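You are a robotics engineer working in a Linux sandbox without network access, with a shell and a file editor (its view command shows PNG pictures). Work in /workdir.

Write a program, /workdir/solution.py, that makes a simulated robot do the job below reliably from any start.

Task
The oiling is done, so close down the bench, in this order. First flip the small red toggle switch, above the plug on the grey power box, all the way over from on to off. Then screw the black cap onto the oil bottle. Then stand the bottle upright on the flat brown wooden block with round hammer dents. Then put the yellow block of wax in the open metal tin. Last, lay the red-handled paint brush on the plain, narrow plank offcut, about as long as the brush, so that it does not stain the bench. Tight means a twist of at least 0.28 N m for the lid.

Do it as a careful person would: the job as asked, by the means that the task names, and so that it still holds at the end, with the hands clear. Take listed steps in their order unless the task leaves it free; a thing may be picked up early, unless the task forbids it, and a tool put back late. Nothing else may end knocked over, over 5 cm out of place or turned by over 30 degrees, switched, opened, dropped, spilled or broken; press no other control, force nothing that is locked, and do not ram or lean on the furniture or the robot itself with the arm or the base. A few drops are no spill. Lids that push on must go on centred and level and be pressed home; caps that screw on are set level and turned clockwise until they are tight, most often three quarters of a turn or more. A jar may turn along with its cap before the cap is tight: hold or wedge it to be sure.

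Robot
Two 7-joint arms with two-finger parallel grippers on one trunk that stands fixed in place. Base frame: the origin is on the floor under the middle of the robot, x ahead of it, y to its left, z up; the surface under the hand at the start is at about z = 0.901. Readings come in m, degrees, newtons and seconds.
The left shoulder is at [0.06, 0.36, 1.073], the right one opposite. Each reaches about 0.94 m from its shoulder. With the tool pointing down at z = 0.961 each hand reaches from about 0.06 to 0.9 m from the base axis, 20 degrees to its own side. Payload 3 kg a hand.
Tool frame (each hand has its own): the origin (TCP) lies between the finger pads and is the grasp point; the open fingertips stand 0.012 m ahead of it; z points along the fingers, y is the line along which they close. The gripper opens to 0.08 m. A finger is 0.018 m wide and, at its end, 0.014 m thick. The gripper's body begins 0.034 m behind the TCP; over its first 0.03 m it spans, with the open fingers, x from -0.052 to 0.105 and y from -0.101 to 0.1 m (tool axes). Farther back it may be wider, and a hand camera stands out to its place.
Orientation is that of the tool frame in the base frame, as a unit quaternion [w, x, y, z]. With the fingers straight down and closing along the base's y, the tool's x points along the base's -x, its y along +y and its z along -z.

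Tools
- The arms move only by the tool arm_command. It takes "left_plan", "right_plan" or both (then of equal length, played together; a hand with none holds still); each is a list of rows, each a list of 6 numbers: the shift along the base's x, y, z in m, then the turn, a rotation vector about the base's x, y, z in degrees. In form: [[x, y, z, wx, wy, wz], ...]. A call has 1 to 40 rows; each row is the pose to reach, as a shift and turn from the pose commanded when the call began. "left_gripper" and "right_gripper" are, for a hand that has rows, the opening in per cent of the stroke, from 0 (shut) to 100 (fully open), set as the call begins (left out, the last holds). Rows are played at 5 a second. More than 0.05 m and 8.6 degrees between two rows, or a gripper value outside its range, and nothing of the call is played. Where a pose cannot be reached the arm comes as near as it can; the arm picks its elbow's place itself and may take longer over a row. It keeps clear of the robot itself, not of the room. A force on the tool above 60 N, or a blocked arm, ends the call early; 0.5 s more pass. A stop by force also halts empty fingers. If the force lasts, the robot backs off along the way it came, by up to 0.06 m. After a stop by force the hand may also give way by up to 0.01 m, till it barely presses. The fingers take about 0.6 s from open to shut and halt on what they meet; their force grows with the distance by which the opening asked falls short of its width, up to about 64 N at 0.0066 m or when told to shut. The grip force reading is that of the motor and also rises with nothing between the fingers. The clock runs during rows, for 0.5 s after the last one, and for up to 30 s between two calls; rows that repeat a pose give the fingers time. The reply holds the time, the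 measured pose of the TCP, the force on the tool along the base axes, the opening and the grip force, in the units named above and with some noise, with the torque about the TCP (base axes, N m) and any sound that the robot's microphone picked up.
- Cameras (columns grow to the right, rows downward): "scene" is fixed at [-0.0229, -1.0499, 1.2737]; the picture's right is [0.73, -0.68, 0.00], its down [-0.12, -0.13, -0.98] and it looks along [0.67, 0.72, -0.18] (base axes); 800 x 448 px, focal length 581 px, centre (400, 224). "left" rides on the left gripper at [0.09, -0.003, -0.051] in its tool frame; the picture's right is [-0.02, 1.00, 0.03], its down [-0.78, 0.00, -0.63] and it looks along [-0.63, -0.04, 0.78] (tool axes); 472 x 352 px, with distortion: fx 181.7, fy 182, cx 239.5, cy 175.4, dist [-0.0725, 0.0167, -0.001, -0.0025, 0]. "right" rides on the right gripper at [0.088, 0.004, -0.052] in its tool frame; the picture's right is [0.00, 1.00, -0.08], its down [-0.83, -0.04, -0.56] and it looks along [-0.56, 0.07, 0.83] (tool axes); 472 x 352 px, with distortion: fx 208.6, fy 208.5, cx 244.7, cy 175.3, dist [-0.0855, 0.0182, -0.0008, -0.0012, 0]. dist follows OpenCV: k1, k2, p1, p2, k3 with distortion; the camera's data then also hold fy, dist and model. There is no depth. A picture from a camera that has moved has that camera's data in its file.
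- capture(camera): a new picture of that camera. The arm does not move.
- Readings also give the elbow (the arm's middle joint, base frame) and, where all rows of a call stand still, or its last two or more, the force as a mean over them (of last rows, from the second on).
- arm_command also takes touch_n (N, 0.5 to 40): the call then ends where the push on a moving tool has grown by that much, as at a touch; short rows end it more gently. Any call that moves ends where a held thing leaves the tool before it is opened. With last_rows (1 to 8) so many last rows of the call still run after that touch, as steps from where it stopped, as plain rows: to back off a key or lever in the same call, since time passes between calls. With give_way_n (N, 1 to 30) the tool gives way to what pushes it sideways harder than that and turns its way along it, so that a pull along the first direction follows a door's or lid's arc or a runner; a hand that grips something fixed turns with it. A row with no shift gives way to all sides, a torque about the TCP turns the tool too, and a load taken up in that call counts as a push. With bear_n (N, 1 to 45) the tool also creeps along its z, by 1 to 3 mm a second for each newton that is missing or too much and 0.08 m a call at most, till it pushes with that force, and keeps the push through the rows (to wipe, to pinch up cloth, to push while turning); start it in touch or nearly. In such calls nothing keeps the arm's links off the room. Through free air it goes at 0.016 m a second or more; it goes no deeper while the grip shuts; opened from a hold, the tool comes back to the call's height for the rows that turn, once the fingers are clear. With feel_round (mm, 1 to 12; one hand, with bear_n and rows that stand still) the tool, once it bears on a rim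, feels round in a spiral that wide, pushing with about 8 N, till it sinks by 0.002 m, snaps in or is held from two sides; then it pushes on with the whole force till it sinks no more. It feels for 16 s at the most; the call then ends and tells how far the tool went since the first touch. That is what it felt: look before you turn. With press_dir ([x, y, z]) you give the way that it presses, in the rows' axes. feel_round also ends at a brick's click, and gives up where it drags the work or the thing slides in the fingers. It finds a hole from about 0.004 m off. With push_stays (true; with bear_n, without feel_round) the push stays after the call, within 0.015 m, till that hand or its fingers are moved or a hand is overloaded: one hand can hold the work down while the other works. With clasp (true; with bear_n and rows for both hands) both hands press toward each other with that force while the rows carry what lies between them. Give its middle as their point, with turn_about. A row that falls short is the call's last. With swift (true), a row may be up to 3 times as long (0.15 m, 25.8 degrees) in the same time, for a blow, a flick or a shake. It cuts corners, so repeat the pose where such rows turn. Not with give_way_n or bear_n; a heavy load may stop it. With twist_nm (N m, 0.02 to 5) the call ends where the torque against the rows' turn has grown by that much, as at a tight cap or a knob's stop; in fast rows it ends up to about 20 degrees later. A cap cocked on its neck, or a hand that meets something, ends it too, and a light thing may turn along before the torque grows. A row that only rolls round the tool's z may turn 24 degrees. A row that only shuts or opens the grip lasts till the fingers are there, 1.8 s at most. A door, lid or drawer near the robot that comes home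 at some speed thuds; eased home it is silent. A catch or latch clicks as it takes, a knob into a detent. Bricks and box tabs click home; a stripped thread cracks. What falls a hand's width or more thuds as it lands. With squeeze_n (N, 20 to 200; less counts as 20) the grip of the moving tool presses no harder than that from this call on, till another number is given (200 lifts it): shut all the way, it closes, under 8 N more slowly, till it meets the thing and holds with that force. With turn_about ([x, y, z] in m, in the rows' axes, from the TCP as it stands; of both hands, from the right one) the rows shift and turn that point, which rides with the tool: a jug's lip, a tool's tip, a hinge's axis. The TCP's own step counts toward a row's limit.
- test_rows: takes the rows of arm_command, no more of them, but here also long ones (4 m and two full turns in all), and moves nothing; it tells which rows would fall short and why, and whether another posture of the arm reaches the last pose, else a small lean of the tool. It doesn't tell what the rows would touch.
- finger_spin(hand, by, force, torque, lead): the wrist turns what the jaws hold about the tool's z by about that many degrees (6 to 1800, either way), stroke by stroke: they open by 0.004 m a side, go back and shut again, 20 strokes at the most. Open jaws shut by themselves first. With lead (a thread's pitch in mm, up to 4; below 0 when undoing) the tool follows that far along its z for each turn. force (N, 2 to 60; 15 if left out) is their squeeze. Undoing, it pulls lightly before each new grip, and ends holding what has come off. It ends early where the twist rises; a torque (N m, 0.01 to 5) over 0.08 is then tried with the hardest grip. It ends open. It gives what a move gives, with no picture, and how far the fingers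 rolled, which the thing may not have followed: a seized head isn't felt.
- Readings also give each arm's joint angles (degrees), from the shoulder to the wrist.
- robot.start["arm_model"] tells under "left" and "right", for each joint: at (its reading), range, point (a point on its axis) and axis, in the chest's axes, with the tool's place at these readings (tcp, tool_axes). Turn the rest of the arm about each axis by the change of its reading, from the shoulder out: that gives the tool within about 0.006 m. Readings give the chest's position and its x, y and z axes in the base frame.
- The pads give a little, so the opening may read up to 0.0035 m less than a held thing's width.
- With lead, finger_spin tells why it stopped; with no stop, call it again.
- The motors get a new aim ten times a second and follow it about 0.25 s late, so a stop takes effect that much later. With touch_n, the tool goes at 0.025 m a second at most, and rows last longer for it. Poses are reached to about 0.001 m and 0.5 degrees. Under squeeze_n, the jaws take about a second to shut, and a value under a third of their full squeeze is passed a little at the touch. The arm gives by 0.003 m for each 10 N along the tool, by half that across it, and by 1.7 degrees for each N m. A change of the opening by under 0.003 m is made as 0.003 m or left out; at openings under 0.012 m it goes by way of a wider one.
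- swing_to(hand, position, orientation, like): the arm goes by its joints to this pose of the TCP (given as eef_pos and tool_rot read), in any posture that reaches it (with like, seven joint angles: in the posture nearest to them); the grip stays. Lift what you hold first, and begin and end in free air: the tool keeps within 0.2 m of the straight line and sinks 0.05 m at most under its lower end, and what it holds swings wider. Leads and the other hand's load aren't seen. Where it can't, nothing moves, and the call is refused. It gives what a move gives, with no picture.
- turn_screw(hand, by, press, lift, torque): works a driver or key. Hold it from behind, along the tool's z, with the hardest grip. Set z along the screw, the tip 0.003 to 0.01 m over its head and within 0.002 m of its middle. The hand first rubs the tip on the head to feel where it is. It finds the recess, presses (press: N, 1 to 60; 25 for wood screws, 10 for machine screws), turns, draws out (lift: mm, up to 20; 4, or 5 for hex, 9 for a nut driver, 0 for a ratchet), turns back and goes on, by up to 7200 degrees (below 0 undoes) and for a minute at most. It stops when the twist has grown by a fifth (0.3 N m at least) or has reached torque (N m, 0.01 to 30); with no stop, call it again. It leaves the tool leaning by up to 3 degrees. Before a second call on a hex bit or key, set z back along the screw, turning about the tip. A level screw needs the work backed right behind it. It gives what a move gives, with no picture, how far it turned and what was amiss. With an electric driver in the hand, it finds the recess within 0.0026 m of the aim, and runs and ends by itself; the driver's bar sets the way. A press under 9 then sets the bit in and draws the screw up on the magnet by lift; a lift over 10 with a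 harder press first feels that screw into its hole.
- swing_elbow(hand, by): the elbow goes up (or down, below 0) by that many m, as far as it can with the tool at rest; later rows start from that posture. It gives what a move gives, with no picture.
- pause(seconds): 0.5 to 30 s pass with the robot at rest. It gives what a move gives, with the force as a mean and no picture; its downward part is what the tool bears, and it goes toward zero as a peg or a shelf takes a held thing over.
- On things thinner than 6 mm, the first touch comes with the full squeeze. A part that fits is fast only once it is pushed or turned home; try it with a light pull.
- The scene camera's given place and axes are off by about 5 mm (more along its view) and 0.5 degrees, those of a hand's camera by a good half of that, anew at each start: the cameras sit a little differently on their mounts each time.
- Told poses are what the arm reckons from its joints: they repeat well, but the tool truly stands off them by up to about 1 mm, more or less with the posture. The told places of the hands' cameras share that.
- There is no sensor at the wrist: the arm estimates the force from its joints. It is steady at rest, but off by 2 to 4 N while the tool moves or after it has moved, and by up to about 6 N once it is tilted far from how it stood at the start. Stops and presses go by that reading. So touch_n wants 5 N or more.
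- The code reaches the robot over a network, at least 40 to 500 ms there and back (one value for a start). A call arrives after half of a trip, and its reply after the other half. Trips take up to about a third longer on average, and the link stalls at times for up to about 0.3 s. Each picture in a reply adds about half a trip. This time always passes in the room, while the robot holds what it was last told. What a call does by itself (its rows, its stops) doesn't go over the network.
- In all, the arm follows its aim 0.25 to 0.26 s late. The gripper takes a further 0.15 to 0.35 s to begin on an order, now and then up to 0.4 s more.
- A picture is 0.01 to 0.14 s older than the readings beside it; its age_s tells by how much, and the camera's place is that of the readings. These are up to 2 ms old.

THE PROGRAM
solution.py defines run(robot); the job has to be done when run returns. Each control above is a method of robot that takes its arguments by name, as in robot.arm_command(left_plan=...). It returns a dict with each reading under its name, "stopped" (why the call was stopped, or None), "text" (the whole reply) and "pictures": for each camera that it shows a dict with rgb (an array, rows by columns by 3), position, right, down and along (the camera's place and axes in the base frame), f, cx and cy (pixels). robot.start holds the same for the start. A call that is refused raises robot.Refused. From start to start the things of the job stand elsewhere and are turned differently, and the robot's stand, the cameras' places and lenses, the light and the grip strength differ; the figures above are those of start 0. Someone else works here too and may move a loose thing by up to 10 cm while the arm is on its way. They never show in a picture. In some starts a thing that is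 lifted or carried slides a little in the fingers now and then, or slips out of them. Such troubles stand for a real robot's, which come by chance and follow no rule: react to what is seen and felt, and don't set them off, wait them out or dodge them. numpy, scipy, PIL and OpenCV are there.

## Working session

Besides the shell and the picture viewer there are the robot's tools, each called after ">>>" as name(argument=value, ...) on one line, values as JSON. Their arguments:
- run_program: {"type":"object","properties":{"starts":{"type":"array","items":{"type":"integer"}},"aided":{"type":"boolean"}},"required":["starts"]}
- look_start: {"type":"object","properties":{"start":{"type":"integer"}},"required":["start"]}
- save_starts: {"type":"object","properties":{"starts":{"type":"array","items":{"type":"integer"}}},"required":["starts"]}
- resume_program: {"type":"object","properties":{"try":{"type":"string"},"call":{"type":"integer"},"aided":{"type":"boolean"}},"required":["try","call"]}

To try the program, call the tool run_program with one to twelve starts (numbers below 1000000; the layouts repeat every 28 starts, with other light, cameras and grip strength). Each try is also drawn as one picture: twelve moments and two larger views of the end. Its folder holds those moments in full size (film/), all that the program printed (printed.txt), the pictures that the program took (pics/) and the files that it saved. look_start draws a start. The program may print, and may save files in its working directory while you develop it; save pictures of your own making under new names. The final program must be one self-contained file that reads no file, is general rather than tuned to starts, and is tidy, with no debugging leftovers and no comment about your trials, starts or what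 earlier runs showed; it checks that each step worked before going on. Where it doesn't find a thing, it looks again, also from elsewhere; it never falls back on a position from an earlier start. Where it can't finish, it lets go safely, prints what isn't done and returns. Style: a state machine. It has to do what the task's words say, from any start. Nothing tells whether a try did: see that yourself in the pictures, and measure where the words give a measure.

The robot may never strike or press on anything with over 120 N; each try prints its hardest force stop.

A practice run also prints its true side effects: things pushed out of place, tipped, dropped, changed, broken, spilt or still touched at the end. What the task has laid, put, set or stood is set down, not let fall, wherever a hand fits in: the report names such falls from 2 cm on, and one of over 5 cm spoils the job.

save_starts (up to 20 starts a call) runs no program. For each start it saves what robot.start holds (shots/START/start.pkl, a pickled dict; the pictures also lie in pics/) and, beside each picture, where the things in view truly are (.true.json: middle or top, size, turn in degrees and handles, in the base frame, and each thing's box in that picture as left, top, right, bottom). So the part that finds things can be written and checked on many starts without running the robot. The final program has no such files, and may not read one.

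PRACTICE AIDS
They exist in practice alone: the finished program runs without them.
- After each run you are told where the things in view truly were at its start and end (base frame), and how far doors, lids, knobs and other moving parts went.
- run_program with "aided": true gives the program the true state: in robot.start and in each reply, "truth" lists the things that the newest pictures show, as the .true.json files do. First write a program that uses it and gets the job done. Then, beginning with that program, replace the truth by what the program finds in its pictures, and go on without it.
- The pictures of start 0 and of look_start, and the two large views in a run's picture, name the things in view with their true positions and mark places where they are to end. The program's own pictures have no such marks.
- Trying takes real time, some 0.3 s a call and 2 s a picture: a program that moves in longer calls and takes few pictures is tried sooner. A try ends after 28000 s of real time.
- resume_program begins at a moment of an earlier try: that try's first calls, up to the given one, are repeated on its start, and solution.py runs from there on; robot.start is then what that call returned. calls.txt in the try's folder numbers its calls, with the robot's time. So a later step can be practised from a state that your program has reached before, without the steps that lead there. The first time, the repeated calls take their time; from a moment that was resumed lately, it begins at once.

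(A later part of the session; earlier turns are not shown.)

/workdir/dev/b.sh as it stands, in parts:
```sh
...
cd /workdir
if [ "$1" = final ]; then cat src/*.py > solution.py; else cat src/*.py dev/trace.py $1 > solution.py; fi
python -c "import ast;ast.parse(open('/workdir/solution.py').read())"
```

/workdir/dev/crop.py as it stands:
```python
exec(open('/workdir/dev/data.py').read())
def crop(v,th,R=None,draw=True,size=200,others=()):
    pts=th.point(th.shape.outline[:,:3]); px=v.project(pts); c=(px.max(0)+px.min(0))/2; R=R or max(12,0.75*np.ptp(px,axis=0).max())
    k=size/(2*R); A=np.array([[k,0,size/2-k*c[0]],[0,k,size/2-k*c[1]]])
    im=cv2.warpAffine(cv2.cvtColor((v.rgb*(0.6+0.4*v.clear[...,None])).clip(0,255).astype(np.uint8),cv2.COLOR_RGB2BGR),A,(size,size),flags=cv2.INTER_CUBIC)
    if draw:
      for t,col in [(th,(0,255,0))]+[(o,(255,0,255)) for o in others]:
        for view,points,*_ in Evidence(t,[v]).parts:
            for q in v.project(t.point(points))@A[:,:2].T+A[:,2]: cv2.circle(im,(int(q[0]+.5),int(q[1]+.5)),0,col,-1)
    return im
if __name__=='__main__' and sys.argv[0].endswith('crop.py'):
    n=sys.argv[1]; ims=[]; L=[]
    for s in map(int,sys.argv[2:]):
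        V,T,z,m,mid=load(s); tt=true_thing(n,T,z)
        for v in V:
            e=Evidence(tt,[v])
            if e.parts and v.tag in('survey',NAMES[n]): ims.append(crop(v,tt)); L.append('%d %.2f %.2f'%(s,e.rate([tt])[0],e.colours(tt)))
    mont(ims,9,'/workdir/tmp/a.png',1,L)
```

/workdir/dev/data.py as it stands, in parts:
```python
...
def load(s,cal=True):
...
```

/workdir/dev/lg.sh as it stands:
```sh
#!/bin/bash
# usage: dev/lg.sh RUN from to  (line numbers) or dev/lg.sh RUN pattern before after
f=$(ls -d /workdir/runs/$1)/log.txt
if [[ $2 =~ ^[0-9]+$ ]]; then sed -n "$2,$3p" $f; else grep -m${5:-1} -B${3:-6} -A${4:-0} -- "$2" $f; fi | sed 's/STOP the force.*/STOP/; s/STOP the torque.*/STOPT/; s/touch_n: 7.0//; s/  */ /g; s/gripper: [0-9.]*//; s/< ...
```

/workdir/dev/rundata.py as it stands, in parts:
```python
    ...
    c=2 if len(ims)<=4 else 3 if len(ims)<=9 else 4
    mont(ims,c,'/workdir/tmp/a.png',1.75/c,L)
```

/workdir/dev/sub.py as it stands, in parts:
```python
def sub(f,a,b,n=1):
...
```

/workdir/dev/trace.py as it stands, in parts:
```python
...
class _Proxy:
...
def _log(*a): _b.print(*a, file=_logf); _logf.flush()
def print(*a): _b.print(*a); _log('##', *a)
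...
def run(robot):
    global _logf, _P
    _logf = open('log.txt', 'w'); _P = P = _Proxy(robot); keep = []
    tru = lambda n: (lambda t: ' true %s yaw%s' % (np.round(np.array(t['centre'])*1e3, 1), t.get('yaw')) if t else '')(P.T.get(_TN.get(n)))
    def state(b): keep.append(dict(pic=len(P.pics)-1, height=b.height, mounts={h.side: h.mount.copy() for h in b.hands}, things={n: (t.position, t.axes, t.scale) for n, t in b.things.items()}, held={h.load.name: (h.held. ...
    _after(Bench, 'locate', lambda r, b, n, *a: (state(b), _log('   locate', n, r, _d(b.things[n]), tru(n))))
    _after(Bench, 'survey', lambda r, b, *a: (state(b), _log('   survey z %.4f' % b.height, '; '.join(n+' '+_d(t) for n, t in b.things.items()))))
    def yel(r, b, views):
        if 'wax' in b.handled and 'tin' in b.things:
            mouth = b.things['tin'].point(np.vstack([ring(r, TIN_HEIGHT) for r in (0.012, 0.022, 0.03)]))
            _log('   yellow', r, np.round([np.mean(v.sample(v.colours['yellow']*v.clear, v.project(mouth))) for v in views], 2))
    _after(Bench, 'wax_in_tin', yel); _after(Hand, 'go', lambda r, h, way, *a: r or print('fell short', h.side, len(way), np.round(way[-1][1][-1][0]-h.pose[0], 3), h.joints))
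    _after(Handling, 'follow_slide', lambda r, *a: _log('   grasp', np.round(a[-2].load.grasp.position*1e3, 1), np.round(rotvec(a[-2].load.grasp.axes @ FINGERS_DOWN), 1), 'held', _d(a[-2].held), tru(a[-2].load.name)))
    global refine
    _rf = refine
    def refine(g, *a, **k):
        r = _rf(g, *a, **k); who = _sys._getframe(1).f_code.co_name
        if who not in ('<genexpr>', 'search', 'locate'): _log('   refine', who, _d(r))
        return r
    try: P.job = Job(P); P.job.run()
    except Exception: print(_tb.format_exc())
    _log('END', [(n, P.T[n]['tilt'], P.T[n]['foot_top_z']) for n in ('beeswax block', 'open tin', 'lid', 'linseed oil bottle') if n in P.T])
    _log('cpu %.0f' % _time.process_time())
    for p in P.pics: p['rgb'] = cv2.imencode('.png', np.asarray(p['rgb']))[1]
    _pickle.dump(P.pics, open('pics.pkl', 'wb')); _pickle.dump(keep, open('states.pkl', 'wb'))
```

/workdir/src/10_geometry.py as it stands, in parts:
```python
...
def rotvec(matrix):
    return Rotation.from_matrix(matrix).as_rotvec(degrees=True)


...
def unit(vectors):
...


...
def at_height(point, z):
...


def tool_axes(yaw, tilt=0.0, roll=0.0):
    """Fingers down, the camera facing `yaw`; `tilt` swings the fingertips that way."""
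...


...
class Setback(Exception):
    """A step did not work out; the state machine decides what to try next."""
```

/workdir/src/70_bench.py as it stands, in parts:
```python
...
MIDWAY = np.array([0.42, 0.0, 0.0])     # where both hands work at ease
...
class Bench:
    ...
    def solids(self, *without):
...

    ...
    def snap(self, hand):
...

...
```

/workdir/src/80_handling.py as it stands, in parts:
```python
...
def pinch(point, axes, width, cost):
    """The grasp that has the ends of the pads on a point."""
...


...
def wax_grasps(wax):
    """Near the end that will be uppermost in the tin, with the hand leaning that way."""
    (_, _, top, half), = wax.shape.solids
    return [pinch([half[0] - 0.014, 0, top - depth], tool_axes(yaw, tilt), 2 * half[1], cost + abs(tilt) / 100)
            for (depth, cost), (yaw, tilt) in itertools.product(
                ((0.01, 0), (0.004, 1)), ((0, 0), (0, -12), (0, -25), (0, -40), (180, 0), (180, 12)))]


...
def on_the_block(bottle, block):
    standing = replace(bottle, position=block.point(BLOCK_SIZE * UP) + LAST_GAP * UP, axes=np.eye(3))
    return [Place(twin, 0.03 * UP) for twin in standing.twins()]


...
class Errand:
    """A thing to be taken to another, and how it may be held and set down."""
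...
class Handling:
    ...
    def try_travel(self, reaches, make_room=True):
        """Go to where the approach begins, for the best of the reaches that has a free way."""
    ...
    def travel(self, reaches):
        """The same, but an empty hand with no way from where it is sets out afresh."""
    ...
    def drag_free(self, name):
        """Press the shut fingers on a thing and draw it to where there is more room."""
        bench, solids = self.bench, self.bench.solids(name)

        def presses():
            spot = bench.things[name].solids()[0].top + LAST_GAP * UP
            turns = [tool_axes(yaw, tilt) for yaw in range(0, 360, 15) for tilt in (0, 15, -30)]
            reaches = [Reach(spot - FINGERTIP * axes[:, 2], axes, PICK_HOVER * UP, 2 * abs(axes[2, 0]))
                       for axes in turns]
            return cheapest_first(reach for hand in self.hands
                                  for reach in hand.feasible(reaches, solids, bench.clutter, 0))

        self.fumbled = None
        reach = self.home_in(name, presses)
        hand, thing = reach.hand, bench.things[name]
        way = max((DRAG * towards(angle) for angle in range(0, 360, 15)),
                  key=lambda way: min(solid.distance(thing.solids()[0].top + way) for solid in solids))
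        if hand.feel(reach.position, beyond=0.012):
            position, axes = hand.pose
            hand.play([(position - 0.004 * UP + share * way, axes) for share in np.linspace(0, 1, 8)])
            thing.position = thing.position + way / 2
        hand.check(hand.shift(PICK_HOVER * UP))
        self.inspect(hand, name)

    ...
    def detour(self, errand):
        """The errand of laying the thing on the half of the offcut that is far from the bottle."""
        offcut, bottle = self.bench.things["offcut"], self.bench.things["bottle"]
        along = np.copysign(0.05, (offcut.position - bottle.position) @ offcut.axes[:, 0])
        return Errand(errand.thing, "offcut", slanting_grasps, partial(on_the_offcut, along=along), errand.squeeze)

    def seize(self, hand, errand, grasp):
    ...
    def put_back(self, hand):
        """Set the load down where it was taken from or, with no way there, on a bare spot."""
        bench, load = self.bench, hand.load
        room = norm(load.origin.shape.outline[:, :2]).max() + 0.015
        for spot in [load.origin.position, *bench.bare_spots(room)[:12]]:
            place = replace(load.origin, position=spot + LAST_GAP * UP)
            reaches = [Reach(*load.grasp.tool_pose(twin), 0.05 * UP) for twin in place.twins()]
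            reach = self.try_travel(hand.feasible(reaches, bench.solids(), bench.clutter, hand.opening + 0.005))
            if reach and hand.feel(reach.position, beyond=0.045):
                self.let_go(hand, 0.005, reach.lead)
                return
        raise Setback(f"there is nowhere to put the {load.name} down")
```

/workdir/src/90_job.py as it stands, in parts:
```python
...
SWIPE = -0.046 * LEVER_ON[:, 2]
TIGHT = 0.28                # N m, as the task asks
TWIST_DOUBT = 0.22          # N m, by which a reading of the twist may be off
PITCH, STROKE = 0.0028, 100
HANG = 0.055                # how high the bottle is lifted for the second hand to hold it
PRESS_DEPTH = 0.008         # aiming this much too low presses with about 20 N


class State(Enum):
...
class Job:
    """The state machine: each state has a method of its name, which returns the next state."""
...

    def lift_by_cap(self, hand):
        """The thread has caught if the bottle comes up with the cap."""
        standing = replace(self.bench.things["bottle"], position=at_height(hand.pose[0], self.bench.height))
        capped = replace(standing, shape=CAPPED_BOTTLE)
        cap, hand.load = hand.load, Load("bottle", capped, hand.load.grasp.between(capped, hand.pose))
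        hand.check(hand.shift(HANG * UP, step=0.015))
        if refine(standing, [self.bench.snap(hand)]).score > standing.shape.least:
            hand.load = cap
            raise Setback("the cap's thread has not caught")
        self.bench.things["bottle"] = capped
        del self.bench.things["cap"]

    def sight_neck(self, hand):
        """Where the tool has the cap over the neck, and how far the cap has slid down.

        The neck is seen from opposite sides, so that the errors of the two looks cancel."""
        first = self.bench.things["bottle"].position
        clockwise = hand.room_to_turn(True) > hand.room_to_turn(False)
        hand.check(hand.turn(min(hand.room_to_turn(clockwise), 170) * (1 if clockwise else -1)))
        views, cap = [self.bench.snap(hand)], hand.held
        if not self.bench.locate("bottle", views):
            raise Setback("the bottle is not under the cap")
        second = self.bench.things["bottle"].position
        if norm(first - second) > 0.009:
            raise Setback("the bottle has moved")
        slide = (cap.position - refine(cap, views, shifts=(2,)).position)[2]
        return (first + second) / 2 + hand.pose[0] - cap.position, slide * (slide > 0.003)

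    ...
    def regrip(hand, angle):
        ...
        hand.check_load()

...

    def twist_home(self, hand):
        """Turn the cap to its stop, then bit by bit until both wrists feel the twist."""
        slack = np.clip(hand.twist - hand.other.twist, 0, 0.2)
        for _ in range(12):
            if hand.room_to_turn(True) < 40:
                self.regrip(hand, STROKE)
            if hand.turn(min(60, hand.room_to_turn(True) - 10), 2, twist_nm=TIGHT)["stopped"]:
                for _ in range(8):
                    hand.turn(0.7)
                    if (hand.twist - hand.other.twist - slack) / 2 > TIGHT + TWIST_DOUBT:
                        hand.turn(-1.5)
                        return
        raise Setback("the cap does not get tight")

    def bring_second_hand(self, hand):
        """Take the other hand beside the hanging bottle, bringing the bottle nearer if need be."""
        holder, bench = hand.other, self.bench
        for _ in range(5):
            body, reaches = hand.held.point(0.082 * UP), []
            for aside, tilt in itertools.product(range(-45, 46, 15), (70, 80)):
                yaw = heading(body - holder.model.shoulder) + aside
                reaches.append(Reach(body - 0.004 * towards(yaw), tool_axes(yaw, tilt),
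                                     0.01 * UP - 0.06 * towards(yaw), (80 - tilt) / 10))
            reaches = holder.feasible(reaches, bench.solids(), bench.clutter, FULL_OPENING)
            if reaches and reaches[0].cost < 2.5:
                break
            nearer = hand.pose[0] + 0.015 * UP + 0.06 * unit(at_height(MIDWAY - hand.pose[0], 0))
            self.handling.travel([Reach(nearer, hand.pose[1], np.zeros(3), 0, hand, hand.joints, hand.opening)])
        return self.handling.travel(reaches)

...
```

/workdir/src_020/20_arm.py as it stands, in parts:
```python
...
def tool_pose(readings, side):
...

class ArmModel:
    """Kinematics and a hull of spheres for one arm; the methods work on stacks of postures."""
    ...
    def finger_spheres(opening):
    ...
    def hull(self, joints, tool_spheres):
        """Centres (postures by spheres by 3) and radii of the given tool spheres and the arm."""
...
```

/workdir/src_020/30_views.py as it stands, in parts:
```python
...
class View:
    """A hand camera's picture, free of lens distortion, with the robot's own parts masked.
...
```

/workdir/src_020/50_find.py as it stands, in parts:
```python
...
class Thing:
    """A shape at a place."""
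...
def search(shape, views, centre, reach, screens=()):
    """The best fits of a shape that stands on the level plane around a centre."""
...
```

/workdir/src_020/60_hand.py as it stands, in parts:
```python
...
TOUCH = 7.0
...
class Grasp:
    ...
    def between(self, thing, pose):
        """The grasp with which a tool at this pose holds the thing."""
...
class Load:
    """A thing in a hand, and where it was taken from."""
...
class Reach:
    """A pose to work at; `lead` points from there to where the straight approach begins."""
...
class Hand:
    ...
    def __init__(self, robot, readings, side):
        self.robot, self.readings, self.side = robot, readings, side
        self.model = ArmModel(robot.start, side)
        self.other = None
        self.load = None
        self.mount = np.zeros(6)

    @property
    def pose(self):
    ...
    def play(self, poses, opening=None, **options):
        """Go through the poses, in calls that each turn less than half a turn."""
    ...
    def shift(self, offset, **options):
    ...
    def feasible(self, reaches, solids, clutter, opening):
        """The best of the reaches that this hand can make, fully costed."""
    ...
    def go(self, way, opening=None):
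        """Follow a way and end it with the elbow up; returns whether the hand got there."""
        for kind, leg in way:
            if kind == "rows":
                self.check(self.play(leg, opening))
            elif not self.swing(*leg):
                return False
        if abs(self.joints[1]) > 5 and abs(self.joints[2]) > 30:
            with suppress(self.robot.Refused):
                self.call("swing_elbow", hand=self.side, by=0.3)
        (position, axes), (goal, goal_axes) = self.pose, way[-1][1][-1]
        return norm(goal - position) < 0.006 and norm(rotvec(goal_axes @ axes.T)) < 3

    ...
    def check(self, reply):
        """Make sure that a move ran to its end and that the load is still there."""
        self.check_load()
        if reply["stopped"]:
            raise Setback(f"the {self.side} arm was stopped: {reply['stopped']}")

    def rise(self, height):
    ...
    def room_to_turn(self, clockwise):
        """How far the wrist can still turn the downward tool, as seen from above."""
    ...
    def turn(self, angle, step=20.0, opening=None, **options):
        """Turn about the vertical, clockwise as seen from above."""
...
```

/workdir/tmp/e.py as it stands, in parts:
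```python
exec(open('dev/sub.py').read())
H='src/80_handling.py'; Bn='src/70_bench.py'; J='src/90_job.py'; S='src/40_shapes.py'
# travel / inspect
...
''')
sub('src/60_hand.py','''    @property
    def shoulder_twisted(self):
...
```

>>> resume_program(try="026_start26", call=89, aided=true)

```text
start 26: the program ran to its end; ended at 282 s after 101 calls; force stops 0; side effects: oil bottle is still touched; oil bottle/cap is still touched; picture: runs/036_start26/film.png
truly, at the start (base frame, m): power switch middle [0.808, -0.638, 1.106], turned to 24.9 degrees (shut -25.0, open 25.0); linseed oil bottle middle [0.678, -0.323, 0.983], turned -143.0 degrees; striking block middle [0.736, -0.067, 0.911], turned 81.0 degrees; beeswax block middle [0.521, -0.247, 0.911], turned 62.0 degrees; open tin middle [0.852, -0.301, 0.93], turned -65.0 degrees; paint brush middle [0.618, -0.51, 0.908], turned -40.0 degrees; wood offcut middle [0.497, -0.123, 0.917], turned 61.0 degrees; lid middle [0.552, -0.361, 0.907], turned -100.0 degrees; vice jaw middle [0.538, -0.564, 0.833], slid to -0.0 (shut -0.07, open 0.049)
truly, at the end (base frame, m): power switch middle [0.808, -0.638, 1.093], turned to -25.0 degrees (shut -25.0, open 25.0); linseed oil bottle middle [0.677, -0.323, 1.037], turned -170.0 degrees; striking block middle [0.736, -0.067, 0.911], turned 81.0 degrees; beeswax block middle [0.521, -0.247, 0.911], turned 62.0 degrees; open tin middle [0.852, -0.301, 0.93], turned -65.0 degrees; paint brush middle [0.618, -0.51, 0.908], turned -40.0 degrees; wood offcut middle [0.497, -0.123, 0.917], turned 61.0 degrees; lid middle [0.676, -0.322, 1.116], turned 75.0 degrees; wood chip middle [0.764, -0.288, 0.901], turned 128.0 degrees;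 battery charger middle [0.739, -0.44, 0.926], turned -48.0 degrees; oak peg middle [0.83, -0.173, 0.911], turned -165.0 degrees; battery charger cord middle [0.793, -0.588, 0.92]; battery charger plug middle [0.807, -0.638, 1.014], turned -138.0 degrees; vice jaw middle [0.538, -0.564, 0.833], slid to -0.0 (shut -0.07, open 0.049); wing nut middle [0.945, -0.537, 0.918], turned -48.0 degrees; bolt drawer middle [0.681, -0.016, 0.751], slid to 0.0 (shut 0.0, open 0.33)
truly, parts that move: power switch turns from -25 (shut) to 25 (open) degrees: 24.9 at the start, -25 to 24.9 on the way, -25 at the end; vice jaw slides from -70 (shut) to 49 (open) mm: -0 at the start, -0 to -0 on the way, -0 at the end; bolt drawer slides from 0 (shut) to 330 (open) mm: 0 at the start, 0 to 0 on the way, 0 at the end
q7 -133.8 118.3

hard: undone z3.5 F2; lifted z7.7 F1; seated rel139 tilt1,2 z3.1 F22;  z1.7 F22;  z0.7 F22; 290 [-0.0, -0.0, -0.0, -0.0, -0.0, 0.1, -0.0, -0.0, -0.0, -0.0, 0.0, 0.0, -0.1, 1.8] stop rel65 z4.0 F2; 
tilt3: undone z8.8 F4; lifted z12.1 F3; seated rel144 tilt1,1 z8.4 F11;  z7.1 F12;  z6.3 F9; 275 [-0.1, 0.1, 0.1, -0.0, -0.0, 0.1, 0.1, 0.1, 0.0, -0.0, 1.3] stop rel57 z8.0 F2; 
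high: undone z11.0 F2; lifted z16.0 F2; seated rel137 tilt3,0 z11.5 F1;  z10.4 F1;  z9.5 F2; 345 [-0.0, -0.0, -0.0, -0.1, -0.0, 0.1, 0.1, -0.0, 0.0, 0.0, 0.0, 0.1, -0.0, 0.1, 0.0, 0.0, -0.0, -0.0, 0.0, 0.0, 0.1, 0.0, -0.0, 1.0, 2.4] stop rel115 z9.9 F3;
```

```bash
cd /workdir && cat > dev/rel.py <<'E'
import glob,pickle,sys,re
for f in sorted(glob.glob('runs/%s/pics.pkl' % sys.argv[1])):
    P=pickle.load(open(f,'rb')); out=[]; seen=False; b0=None
    for p in P:
        T=p['truth']
        if 'lid' not in T: continue
        if 'sight_neck' in p['tag']: b0=T['linseed oil bottle']['yaw']; r0=(b0-T['lid']['yaw']); out=[]; seen=False
        if 'lift_by_cap' in p['tag']: seen=True
        if seen:
            r=int((T['linseed oil bottle']['yaw']-T['lid']['yaw']-r0)%360)
            if not out or out[-1]!=r: out.append(r)
    print(f[5:-9].replace('_start',':'),out,end=' | ')
E
python dev/rel.py '019*'; python dev/rel.py '02[1-5]*'; echo; echo; python - <<'E'
import glob,re
o=[]
for f in sorted(glob.glob('/workdir/runs/0[12]*/log.txt')):
    L=open(f).read().split('\n')
    for i,l in enumerate(L):
        if 'refine lift_by_cap' in l:
            F=lambda l:int(re.search(r' F\S+,(\S+) ',l).group(1))
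            o.append('%s/%d'%(l.split(' s0')[-1],F(L[i-2])-F(L[i-4])))
print(' '.join(o))
E
```

```text
019:28 [269] | 019:29 [269, 270] | 019:31 [269, 270] | 019:33 [260, 271, 270] | 019:34 [266, 271] | 019:35 [270] | 019:37 [270] | 019:45 [270, 271] | 019:46 [254, 271, 270] | 019:52 [271] | 019:64 [260, 269] | 019:77 [256, 270] | 021:0 [272] | 021:1 [270, 269, 270] | 021:2 [270, 269] | 021:3 [268, 269] | 021:5 [262, 271, 270, 271] | 021:6 [254, 269] | 021:7 [270] | 021:9 [271, 272, 271] | 022:1 [269, 270] | 022:2 [] | 022:21 [270] | 022:25 [271, 272] | 023:2 [169, 250] | 024:10 [267, 272] | 024:11 [270, 269] | 024:12 [270, 269] | 024:13 [259, 269] | 024:14 [249, 271] | 024:15 [253, 270] | 024:2 [270] | 024:9 [271] | 025:16 [260, 270] | 025:17 [255, 270] | 025:18 [270] | 025:19 [271] | 025:20 [270] | 025:22 [252, 271, 270, 271, 270] | 
Traceback (most recent call last):
  File "<stdin>", line 8, in <module>
  File "<stdin>", line 7, in <lambda>
AttributeError: 'NoneType' object has no attribute 'group'
```

```bash
cd /workdir; cat dev/replay.py dev/t_cap.py; cat dev/sub.py; grep -h 'refine lift_by_cap' runs/0[12]*/log.txt | sed 's/.* s//' | sort -n | uniq -c | tr '\n' ' '
```

```text
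exec(open('/workdir/dev/rundata.py').read())
class FakeRobot:
    def __init__(s,st): s.start=st
def replay(run,i):
    """bench, handling as they were after picture i"""
    V,K,m=load_run(run); d=glob.glob('/workdir/runs/'+run)[0]; P=pickle.load(open(d+'/pics.pkl','rb'))
    st=dict(P[0]['readings']); st['pictures']={p['cam']:p for p in P[:2]}
    rb=FakeRobot(st); rd=dict(P[i]['readings']); H=[Hand(rb,rd,x) for x in('left','right')]; H[0].other,H[1].other=H[1],H[0]
    B=Bench(rb,H); k=[k for k in K if k['pic']<=i][-1]; B.height=k['height']
    sh=lambda n: CAPPED_BOTTLE if n=='bottle' and 'cap' not in k['things'] else SHAPES[n]
    B.things={n:Thing(sh(n),*t) for n,t in k['things'].items()}
    for n,t in k['held'].items():
        h=H[P[i]['cam']=='right']; h.load=Load(n,B.things[n],Grasp(0,0,h.opening).between(Thing(sh(n),*t),h.pose))
    return B,Handling(B),V
import re
def before(run,pat):
    """state at the last picture before a log pattern, with the joints and pose of the last move"""
    L=open('/workdir/runs/'+run+'/log.txt').read(); L=L[:L.index(pat)]; i=int(re.findall(r'snap#(\d+)',L)[-1])
    B,W,V=replay(run,i); return B,W,V,B.hands[V[i].cam=='right'],i
def desc(axes): return '%4d/%3d'%(heading(np.cross(axes[:,1],UP)),np.degrees(np.arcsin(-axes[2,0])))
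exec(open('/workdir/dev/rundata.py').read())
def one(d,sel):
    P=pickle.load(open(d+'/pics.pkl','rb')); K=pickle.load(open(d+'/states.pkl','rb'))
    st=dict(P[0]['readings']); st['pictures']={p['cam']:p for p in P[:2]}
    M={h:ArmModel(st,h) for h in('left','right')}
    for i,p in enumerate(P):
        k=[k for k in K if k['pic']==i]
        if k and sel(p,k[-1]):
            p['rgb']=cv2.imdecode(p['rgb'],1); r=p['readings']; C=[M[h].hull(np.array(r[h+'_joint angles']),np.vstack([M[h].body,M[h].finger_spheres(r[h+'_opening'])])) for h in M]
            yield i,p,k[-1],View(p,K[-1]['mounts'][p['cam']],np.vstack([c[0][0] for c in C]),np.concatenate([c[1] for c in C]))
if sys.argv[0].endswith('t_cap.py'):
  for pat in sys.argv[1:]:
    for d in sorted(glob.glob('/workdir/runs/'+pat)):
        out=[]
        for i,p,k,v in one(d,lambda p,k:'cap' in k['held'] and 'set_down' not in p['tag']):
            cap=Thing(SHAPES['cap'],*k['held']['cap'])
            s=refine(cap,[v],shifts=(2,))
            g=v.rgb.mean(axis=2); e=heading((v.position-cap.position)@cap.axes)
            top=np.median(v.sample(g,v.project(s.point(np.vstack([ring(r,CAP_HEIGHT) for r in(.004,.007,.01)])))))
            wall=np.median(v.sample(g,v.project(s.point([CAP_RADIUS*towards(e+a)+z*UP for a in range(-40,41,10) for z in(.004,.008,.012)]))))
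            t=p['truth'].get('lid')
            out.append('dz%.1f%s s%.2f/%.2f %.0f/%.0f%s'%(1e3*(s.position-cap.position)[2],'(%.0f)'%(1e3*(t['foot_top_z'][0]-cap.position[2])) if t else '',s.score,Evidence(s,[v]).rate([s])[0],top,wall,' FLIP' if t and t['tilt']>90 else ''))
        print(d[14:].replace('_start',':'),' | '.join(out))
def sub(f,a,b,n=1):
    s=open(f).read(); assert s.count(a)>=1,(f,a); open(f,'w').write(s.replace(a,b) if n==0 else s.replace(a,b,n))
def between(f,a,b,new):
    s=open(f).read(); i=s.index(a); j=s.index(b,i+1) if b else len(s); open(f,'w').write(s[:i]+new+s[j:])
      1 0.03       1 0.04       3 0.05       5 0.06      11 0.07      17 0.08      25 0.09       9 0.10      15 0.11       3 0.12       1 0.13       2 0.14       1 0.15       1 0.16       1 0.18       1 0.32       1 0.34       1 0.36       1 0.38       1 0.39       1 0.40       2 0.42       1 0.43       1 0.50 
```

```bash
cd /workdir && head -8 dev/rundata.py; cat > dev/t_lift.py <<'E'
exec(open('/workdir/dev/rundata.py').read())
from multiprocessing import Pool
def one(d):
    P=pickle.load(open(d+'/pics.pkl','rb')); K=pickle.load(open(d+'/states.pkl','rb')); out=[]
    st=dict(P[0]['readings']); st['pictures']={p['cam']:p for p in P[:2]}
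    M={h:ArmModel(st,h) for h in('left','right')}
    for i,p in enumerate(P):
        pos=p['tag'].startswith('snap<lift_by_cap')
        if not (pos or p['tag'].startswith('snap<sight_neck')): continue
        p['rgb']=cv2.imdecode(p['rgb'],1); r=p['readings']; C=[M[h].hull(np.array(r[h+'_joint angles']),np.vstack([M[h].body,M[h].finger_spheres(r[h+'_opening'])])) for h in M]
        v=View(p,K[-1]['mounts'][p['cam']],np.vstack([c[0][0] for c in C]),np.concatenate([c[1] for c in C]))
        tcp=tool_pose(r,p['cam'])[0]; z=K[-1]['height']
        standing=Thing(SHAPES['bottle'],at_height(tcp,z),np.eye(3)); hang=replace(standing,position=at_height(tcp,z+(0.055 if pos else 0.042)))
        out.append((pos,refine(standing,[v]).score,refine(hang,[v]).score,d[14:],i,p['rgb']))
    return out
R=[x for o in Pool(8).map(one,[d for d in sorted(glob.glob('/workdir/runs/0[12]*')) if d[14:17]>='016' and glob.glob(d+'/states.pkl')]) for x in o]
for pos in (True,False):
    A=np.array([x[1:3] for x in R if x[0]==pos]); print(pos,len(A)); 
    for n,a in (('standing',A[:,0]),('hanging',A[:,1]),('diff',A[:,0]-A[:,1])): print(' ',n,np.round(np.percentile(a,[0,2,10,50,90,98,100]),2))
W=sorted([x for x in R if x[0]],key=lambda x:x[2]-x[1])[:3]+sorted([x for x in R if not x[0]],key=lambda x:x[1]-x[2])[:3]
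print([(x[3],x[4],round(x[1],2),round(x[2],2)) for x in W])
cv2.imwrite('/workdir/tmp/a.png',np.vstack([np.hstack([x[5] for x in W[k:k+3]]) for k in (0,3)])[...,::-1])
E
python dev/t_lift.py
```

```text
exec(open('/workdir/dev/crop.py').read())
def load_run(d):
    d=glob.glob('/workdir/runs/'+d)[0] if not d.startswith('/') else d
    P=pickle.load(open(d+'/pics.pkl','rb')); K=pickle.load(open(d+'/states.pkl','rb'))
    for p in P: p['rgb']=cv2.imdecode(p['rgb'],1)
    st=dict(P[0]['readings']); st['pictures']={p['cam']:p for p in P[:2]}
    M={h:ArmModel(st,h) for h in('left','right')}; mounts={h:K[-1]['mounts'][h].copy() if K else np.zeros(6) for h in M}
    V=[]
True 77
  standing [0.  0.1 0.1 0.1 0.1 0.2 0.5]
  hanging [0.1 0.2 0.3 0.3 0.3 0.4 0.4]
  diff [-0.3 -0.3 -0.3 -0.2 -0.2 -0.1  0.3]
False 79
  standing [0.3 0.3 0.3 0.4 0.5 0.5 0.5]
  hanging [0.1 0.1 0.1 0.1 0.2 0.2 0.2]
  diff [0.1 0.1 0.2 0.2 0.3 0.4 0.4]
[('024_start10', 34, np.float64(0.5), np.float64(0.15)), ('016_start2', 33, np.float64(0.1), np.float64(0.21)), ('022_start25', 36, np.float64(0.14), np.float64(0.25)), ('018_start2', 18, np.float64(0.31), np.float64(0.19)), ('025_start16', 23, np.float64(0.36), np.float64(0.23)), ('022_start21', 35, np.float64(0.3), np.float64(0.16))]
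```

View /workdir/tmp/a.png

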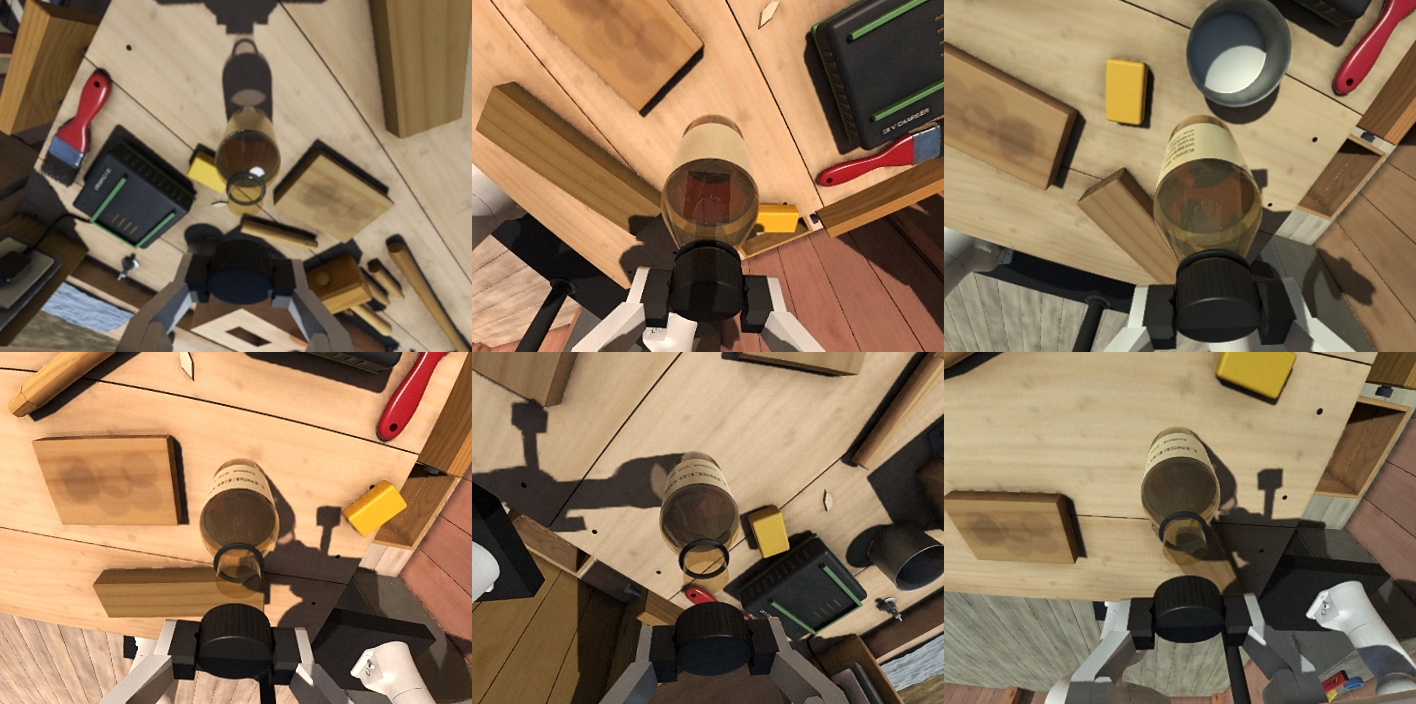

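```bash
cd /workdir && dev/lg.sh 024_start10 'thread has not' 20 0 | cut -c1-100 | grep -v regrip; dev/lg.sh 023_start2 'lift_by_cap' 15 16 | cut -c1-100 | grep -v regrip; python - <<'E'
exec(open('dev/sub.py').read())
J='src/90_job.py'
between(J,'    def lift_by_cap','    def sight_neck','''    def lift_by_cap(self, hand):
        """The thread has caught if the bottle comes up with the cap."""
        standing = replace(self.bench.things["bottle"], position=at_height(hand.pose[0], self.bench.height))
        hanging = replace(standing, position=standing.position + HANG * UP)
        capped = replace(standing, shape=CAPPED_BOTTLE)
        cap, hand.load = hand.load, Load("bottle", capped, hand.load.grasp.between(capped, hand.pose))
        hand.check(hand.shift(HANG * UP, step=0.015))
        views = [self.bench.snap(hand)]
        if refine(standing, views).score > refine(hanging, views).score:
            hand.load = cap
            raise Setback("the cap's thread has not caught")
        self.bench.things["bottle"] = capped
        del self.bench.things["cap"]

''')
between(J,'    def twist_home','    def bring_second_hand','''    def twist_home(self, hand):
        """Turn the cap till it resists, then bit by bit till it is firm or the pads slip on it."""
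        relaxed = hand.other.pose[1]
        for _ in range(8):
            if hand.room_to_turn(True) < CREEP + 30:
                self.regrip(hand, STROKE)
            if not hand.turn(min(60, hand.room_to_turn(True) - CREEP), 2, twist_nm=TIGHT)["stopped"]:
                continue
            for _ in range(CREEP):
                hand.check(hand.turn(1))
                twist = -rotvec(hand.other.pose[1] @ relaxed.T)[2] / WRIST_GIVE
                if twist > FIRM:
                    break
            if twist > TIGHT + TWIST_DOUBT:
                hand.turn(-1.5 * WRIST_GIVE * twist)
                return
        raise Setback("the cap does not get tight")

''')
sub(J,'''TIGHT = 0.28                # N m, as the task asks
TWIST_DOUBT = 0.22          # N m, by which a reading of the twist may be off
PITCH, STROKE = 0.0028, 100
''','''TIGHT = 0.28                # N m, as the task asks
FIRM = 0.75                 # N m, enough for that with a dragging thread too
WRIST_GIVE = 1.7            # degrees for each N m: the holding wrist serves as a spring scale
TWIST_DOUBT = 0.12          # N m, by which that scale may be off
PITCH = 0.0028
STROKE, CREEP = 100, 40     # turn of the cap in one go, and at the most degree by degree
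''')
H='src/60_hand.py'
sub(H,'''        self.load = None
        self.mount''','''        self.load = None
        self.caution = {}       # after a knock, ways are followed by touch
        self.mount''')
sub(H,'self.check(self.play(leg, opening))','self.check(self.play(leg, opening, **self.caution))')
sub(H,'''        if reply["stopped"]:
            raise Setback(f"the {self.side} arm''','''        if reply["stopped"]:
            self.caution = {"touch_n": 3 * TOUCH}
            raise Setback(f"the {self.side} arm''')
sub('dev/trace.py',"    global refine\n","""    _tw = Job.twist_home
    def _w(s, hand):
        r0, out, tn = hand.other.pose[1], [], hand.turn
        def w(*a, **k):
            r = tn(*a, **k); out.append(round(float(-rotvec(hand.other.pose[1] @ r0.T)[2] / 1.7), 2)); return r
        hand.turn = w
        try: _tw(s, hand)
        finally: del hand.turn; print('twist n%d max %.2f end %.2f' % (len(out), max(out), out[-1])); _log('   twists', out)
    Job.twist_home = _w
    global refine
""")
E
```

```text
92 t150 r grip<seat_cap n1 p663.2,-213.4,1075.3 o30.4 F-1,-2,1 Mz0.05 q squeeze_n: 200,  
93 t154 r stroke<seat_cap n16 p663.2,-213.5,1074.6 o30.4 F1,-3,0 Mz-0.09 q 
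97 t162 r stroke<seat_cap n16 p663.2,-213.2,1075.5 o31.3 F-1,-2,5 Mz-0.04 q 
101 t171 r stroke<seat_cap n16 p662.9,-213.4,1075.5 o31.3 F-1,-2,3 Mz-0.14 q 
105 t180 r stroke<seat_cap n16 p663.6,-212.8,1075.5 o31.5 F-2,-1,6 Mz-0.12 q 
109 t187 r move<shift<lift_by_cap n4 p663.4,-213.1,1127.5 o30.8 F-1,-1,-1 Mz-0.05 q 
110 snap#34 r lift_by_cap<seat_cap
 refine lift_by_cap [ 660.2 -213.1 901. ] yaw0 s0.50
## SEAT_CAP: the cap's thread has not caught
122 t266 l stroke<seat_cap<_flip_first n16 p539.3,299.8,1068.9 o30.4 F-2,-2,4 Mz0.23 q 
126 t275 l stroke<seat_cap<_flip_first n16 p539.9,301.3,1068.1 o30.4 F-2,1,4 Mz-0.04 q 
130 t284 l stroke<seat_cap<_flip_first n16 p540.4,300.7,1066.5 o30.4 F-1,1,1 Mz0.13 q 
134 t290 l move<shift<lift_by_cap n4 p540.1,300.6,1122.0 o30.4 F-2,-0,-2 Mz0.08 q 
135 snap#34 l lift_by_cap<seat_cap<_flip_first
 refine lift_by_cap [540.4 299.3 894.1] yaw0 s0.09
136 t297 r go<travel<bring_second_hand n29 p516.5,241.1,1042.0 o79.8 F-2,-3,-0 Mz-0.55 q82,29,-33,10
137 t298 r go<travel<bring_second_hand n0 p516.7,241.0,1042.2 o79.8 F-1,-2,1 Mz-0.25 q70,26,-20,100,
138 t300 r move<tighten_cap n5 p539.1,296.9,1030.6 o79.8 F-2,-1,1 Mz-0.47 q 
139 t302 r grip<tighten_cap n1 p539.0,296.9,1031.3 o61.9 F-2,-1,2 Mz-0.54 q squeeze_n: 200,  
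140 t310 l turn<twist_home<tighten_cap n30 p540.2,301.2,1121.1 o30.4 F-1,-1,-4 Mz0.15 q twist_nm: 0.
141 t314 l turn<twist_home<tighten_cap n16 p540.2,301.5,1121.4 o30.4 F-1,-1,-4 Mz0.16 q twist_nm: 0.
142 t315 l turn<twist_home<tighten_cap n1 p540.3,301.5,1121.4 o30.4 F0,-1,-3 Mz0.35 q 
143 t316 l turn<twist_home<tighten_cap n1 p540.4,301.5,1121.4 o30.4 F-1,-0,-2 Mz0.67 q 
144 t317 l turn<twist_home<tighten_cap n1 p540.3,301.5,1121.4 o30.4 F-1,-0,-2 Mz0.39 q 
145 t318 r grip<tighten_cap n1 p539.1,296.7,1032.0 o79.8 F-2,-2,1 Mz-0.64 q  
146 t319 r move<tighten_cap n3 p517.4,240.5,1042.2 o79.8 F-2,-1,1 Mz-0.45 q 
147 t326 r go<park<travel n28 p366.4,-797.5,1337.8 o79.8 F-3,0,-1 Mz-0.20 q-20,1,-36,78,1,102,-55  
148 t327 l go n4 p503.4,448.6,1122.8 o30.4 F-1,-2,-2 Mz0.15 q11,-20,-20,131,-8,68,-178 
149 snap#35 l carry<set_down<deliver<_drag<stand_bottle
```

```bash
cd /workdir && python - <<'E'
exec(open('dev/sub.py').read())
open('src/70_bench.py','a').write('\n\n')
F='src/80_handling.py'
sub(F,'''    return [pinch([half[0] - 0.014, 0, top - depth], tool_axes(yaw, tilt), 2 * half[1], cost + abs(tilt) / 100)
''','''    return [pinch([half[0] - 0.014, 0, top - depth], tool_axes(yaw, tilt), 2 * half[1],
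                  cost + abs(tilt) / 100)
''')
sub(F,'''        return Errand(errand.thing, "offcut", slanting_grasps, partial(on_the_offcut, along=along), errand.squeeze)
''','''        places = partial(on_the_offcut, along=along)
        return Errand(errand.thing, "offcut", slanting_grasps, places, errand.squeeze)
''')
sub(F,'''            reach = self.try_travel(hand.feasible(reaches, bench.solids(), bench.clutter, hand.opening + 0.005))
''','''            reaches = hand.feasible(reaches, bench.solids(), bench.clutter, hand.opening + 0.005)
            reach = self.try_travel(reaches)
''')
sub('src/90_job.py','''            nearer = hand.pose[0] + 0.015 * UP + 0.06 * unit(at_height(MIDWAY - hand.pose[0], 0))
            self.handling.travel([Reach(nearer, hand.pose[1], np.zeros(3), 0, hand, hand.joints, hand.opening)])
''','''            position, axes = hand.pose
            nearer = position + 0.015 * UP + 0.06 * unit(at_height(MIDWAY - position, 0))
            self.handling.travel([Reach(nearer, axes, np.zeros(3), 0, hand, hand.joints, hand.opening)])
''')
sub('src/60_hand.py','motion\n\n\nTOUCH','motion\n\nTOUCH')
E
awk 'length>110{print FILENAME":"FNR": "length}' src/*.py; dev/b.sh
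```

```text
(no output)
```

>>> run_program(starts=[5,14,6,25], aided=true)

```text
start 5: the program ran to its end; ended at 297 s after 154 calls; force stops 0; side effects: none; picture: runs/037_start5/film.png
truly, at the start (base frame, m): power switch middle [0.899, -0.506, 1.106], turned to 24.9 degrees (shut -25.0, open 25.0); linseed oil bottle middle [0.752, -0.067, 0.983], turned -149.0 degrees; striking block middle [0.668, 0.085, 0.912], turned 33.0 degrees; beeswax block middle [0.685, -0.232, 0.911], turned 24.0 degrees; open tin middle [0.931, -0.197, 0.93], turned 85.0 degrees; paint brush middle [0.728, -0.422, 0.908], turned -37.0 degrees; wood offcut middle [0.511, -0.019, 0.915], turned -64.0 degrees; lid middle [0.532, -0.21, 0.907], turned -34.0 degrees
truly, at the end (base frame, m): power switch middle [0.899, -0.506, 1.093], turned to -25.0 degrees (shut -25.0, open 25.0); linseed oil bottle middle [0.67, 0.085, 1.009], turned -164.0 degrees; striking block middle [0.668, 0.085, 0.912], turned 33.0 degrees; beeswax block middle [0.933, -0.197, 0.932], turned -169.0 degrees; open tin middle [0.932, -0.197, 0.93], turned 85.0 degrees; paint brush middle [0.509, -0.02, 0.939], turned 115.0 degrees; wood offcut middle [0.511, -0.019, 0.915], turned -64.0 degrees
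truly, parts that move: power switch turns from -25 (shut) to 25 (open) degrees: 24.9 at the start, -25 to 24.9 on the way, -25 at the end; vice jaw slides from -70 (shut) to 49 (open) mm: -0 at the start, -0 to -0 on the way, -0 at the end; vice handle turns from 0 (shut) to 360 (open) degrees: -0 at the start, -0 to -0 on the way, -0 at the end; square lock nut turns from 0 (shut) to 180 (open) degrees: 180 at the start, 180 to 180 on the way, 180 at the end; bolt drawer slides from 0 (shut) to 330 (open) mm: 0 at the start, 0 to 0 on the way, 0 at the end; second timber screw slides from 0 (shut) to 35 (open) mm: 0 at the start, 0 to 0 on the way, 0 at the end
twist n3 max 0.75 end 0.39
STAND_BOTTLE: there is no free way to the work
All done.

start 14: the program ran to its end; ended at 421 s after 243 calls; force stops 0; side effects: none; picture: runs/037_start14/film.png
truly, at the start (base frame, m): power switch middle [0.851, -0.524, 1.109], turned to 24.9 degrees (shut -25.0, open 25.0); linseed oil bottle middle [0.623, -0.158, 0.987], turned 25.0 degrees; striking block middle [0.669, 0.064, 0.916], turned -92.0 degrees; beeswax block middle [0.657, -0.266, 0.915], turned -131.0 degrees; open tin middle [0.858, -0.242, 0.934], turned 155.0 degrees; paint brush middle [0.654, -0.42, 0.911], turned -45.0 degrees; wood offcut middle [0.451, -0.016, 0.92], turned 154.0 degrees
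truly, at the end (base frame, m): power switch middle [0.851, -0.524, 1.096], turned to -25.0 degrees (shut -25.0, open 25.0); linseed oil bottle middle [0.669, 0.065, 1.013], turned -19.0 degrees; striking block middle [0.669, 0.064, 0.916], turned -92.0 degrees; beeswax block middle [0.857, -0.244, 0.936], turned -10.0 degrees; open tin middle [0.857, -0.244, 0.934], turned 155.0 degrees; paint brush middle [0.454, -0.014, 0.946], turned -27.0 degrees; wood offcut middle [0.451, -0.016, 0.92], turned 154.0 degrees
truly, parts that move: power switch turns from -25 (shut) to 25 (open) degrees: 24.9 at the start, -25 to 24.9 on the way, -25 at the end; vice jaw slides from -70 (shut) to 49 (open) mm: -0 at the start, -0 to -0 on the way, -0 at the end; vice handle turns from 0 (shut) to 360 (open) degrees: -0 at the start, -0 to -0 on the way, -0 at the end; bolt drawer slides from 0 (shut) to 330 (open) mm: 0 at the start, 0 to 0 on the way, 0 at the end; second timber screw slides from 0 (shut) to 35 (open) mm: 0 at the start, 0 to 0 on the way, 0 at the end; first timber screw slides from 0 (shut) to 35 (open) mm: 0 at the start, 0 to 0 on the way, 0 at the end
twist n23 max 1.02 end 0.34
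LAY_BRUSH: the fingers did not close on the brush
LAY_BRUSH: the fingers did not close on the brush
All done.

start 6: the program ran to its end; ended at 210 s after 127 calls; force stops 0; side effects: none; picture: runs/037_start6/film.png
truly, at the start (base frame, m): power switch middle [0.86, -0.582, 1.104], turned to 24.9 degrees (shut -25.0, open 25.0); linseed oil bottle middle [0.643, -0.162, 0.981], turned 56.0 degrees; striking block middle [0.643, 0.046, 0.909], turned 50.0 degrees; beeswax block middle [0.491, -0.309, 0.909], turned 43.0 degrees; open tin middle [0.919, -0.275, 0.928], turned 165.0 degrees; paint brush middle [0.672, -0.475, 0.906], turned -43.0 degrees; wood offcut middle [0.44, -0.134, 0.916], turned 91.0 degrees
truly, at the end (base frame, m): power switch middle [0.86, -0.582, 1.091], turned to -25.0 degrees (shut -25.0, open 25.0); linseed oil bottle middle [0.643, 0.045, 1.005], turned 12.0 degrees; striking block middle [0.643, 0.046, 0.909], turned 50.0 degrees; beeswax block middle [0.924, -0.269, 0.935], turned -140.0 degrees; open tin middle [0.92, -0.272, 0.928], turned 166.0 degrees; paint brush middle [0.439, -0.138, 0.942], turned 91.0 degrees; wood offcut middle [0.44, -0.134, 0.916], turned 91.0 degrees
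truly, parts that move: power switch turns from -25 (shut) to 25 (open) degrees: 24.9 at the start, -25 to 24.9 on the way, -25 at the end; vice jaw slides from -70 (shut) to 49 (open) mm: -0 at the start, -0 to -0 on the way, -0 at the end; vice handle turns from 0 (shut) to 360 (open) degrees: -0 at the start, -0 to -0 on the way, -0 at the end; square lock nut turns from 0 (shut) to 180 (open) degrees: 180 at the start, 180 to 180 on the way, 180 at the end; second timber screw slides from 0 (shut) to 35 (open) mm: 0 at the start, 0 to 0 on the way, 0 at the end; first timber screw slides from 0 (shut) to 35 (open) mm: 0 at the start, 0 to 0 on the way, 0 at the end; bolt drawer slides from 0 (shut) to 330 (open) mm: 0 at the start, 0 to 0 on the way, 0 at the end
twist n16 max 0.78 end 0.16
All done.

start 25: the program ran to its end; ended at 277 s after 141 calls; force stops 0; side effects: none; picture: runs/037_start25/film.png
truly, at the start (base frame, m): power switch middle [0.987, -0.166, 1.116], turned to 24.9 degrees (shut -25.0, open 25.0); linseed oil bottle middle [0.559, -0.068, 0.993], turned 41.0 degrees; striking block middle [0.489, 0.168, 0.922], turned -9.0 degrees; beeswax block middle [0.574, 0.023, 0.921], turned 12.0 degrees; open tin middle [0.649, -0.066, 0.94], turned 92.0 degrees; paint brush middle [0.777, -0.206, 0.918], turned -4.0 degrees; wood offcut middle [0.372, -0.074, 0.928], turned -128.0 degrees; oak peg middle [0.649, 0.172, 0.921], turned -69.0 degrees; wooden mallet middle [0.675, 0.443, 0.944], turned 89.0 degrees; wood chip middle [0.687, 0.029, 0.911], turned 180.0 degrees; oak peg middle [0.582, 0.422, 0.921], turned -98.0 degrees
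truly, at the end (base frame, m): power switch middle [0.987, -0.166, 1.103], turned to -25.0 degrees (shut -25.0, open 25.0); linseed oil bottle middle [0.489, 0.168, 1.02], turned -74.0 degrees; striking block middle [0.489, 0.168, 0.922], turned -9.0 degrees; beeswax block middle [0.65, -0.063, 0.941], turned -62.0 degrees; open tin middle [0.651, -0.064, 0.94], turned 92.0 degrees; paint brush middle [0.371, -0.075, 0.954], turned 51.0 degrees; wood offcut middle [0.372, -0.074, 0.928], turned -128.0 degrees
truly, parts that move: power switch turns from -25 (shut) to 25 (open) degrees: 24.9 at the start, -25 to 24.9 on the way, -25 at the end; second timber screw slides from 0 (shut) to 35 (open) mm: 0 at the start, 0 to 0 on the way, 0 at the end; first timber screw slides from 0 (shut) to 35 (open) mm: 0 at the start, 0 to 0 on the way, 0 at the end; vice jaw slides from -70 (shut) to 49 (open) mm: -0 at the start, -0 to -0 on the way, -0 at the end; vice handle turns from 0 (shut) to 360 (open) degrees: -0 at the start, -0 to -0 on the way, -0 at the end; square lock nut turns from 0 (shut) to 180 (open) degrees: 180 at the start, 180 to 180 on the way, 180 at the end; bolt drawer slides from 0 (shut) to 330 (open) mm: 0 at the start, 0 to 0 on the way, 0 at the end
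twist n3 max 0.78 end 0.33
All done.
```

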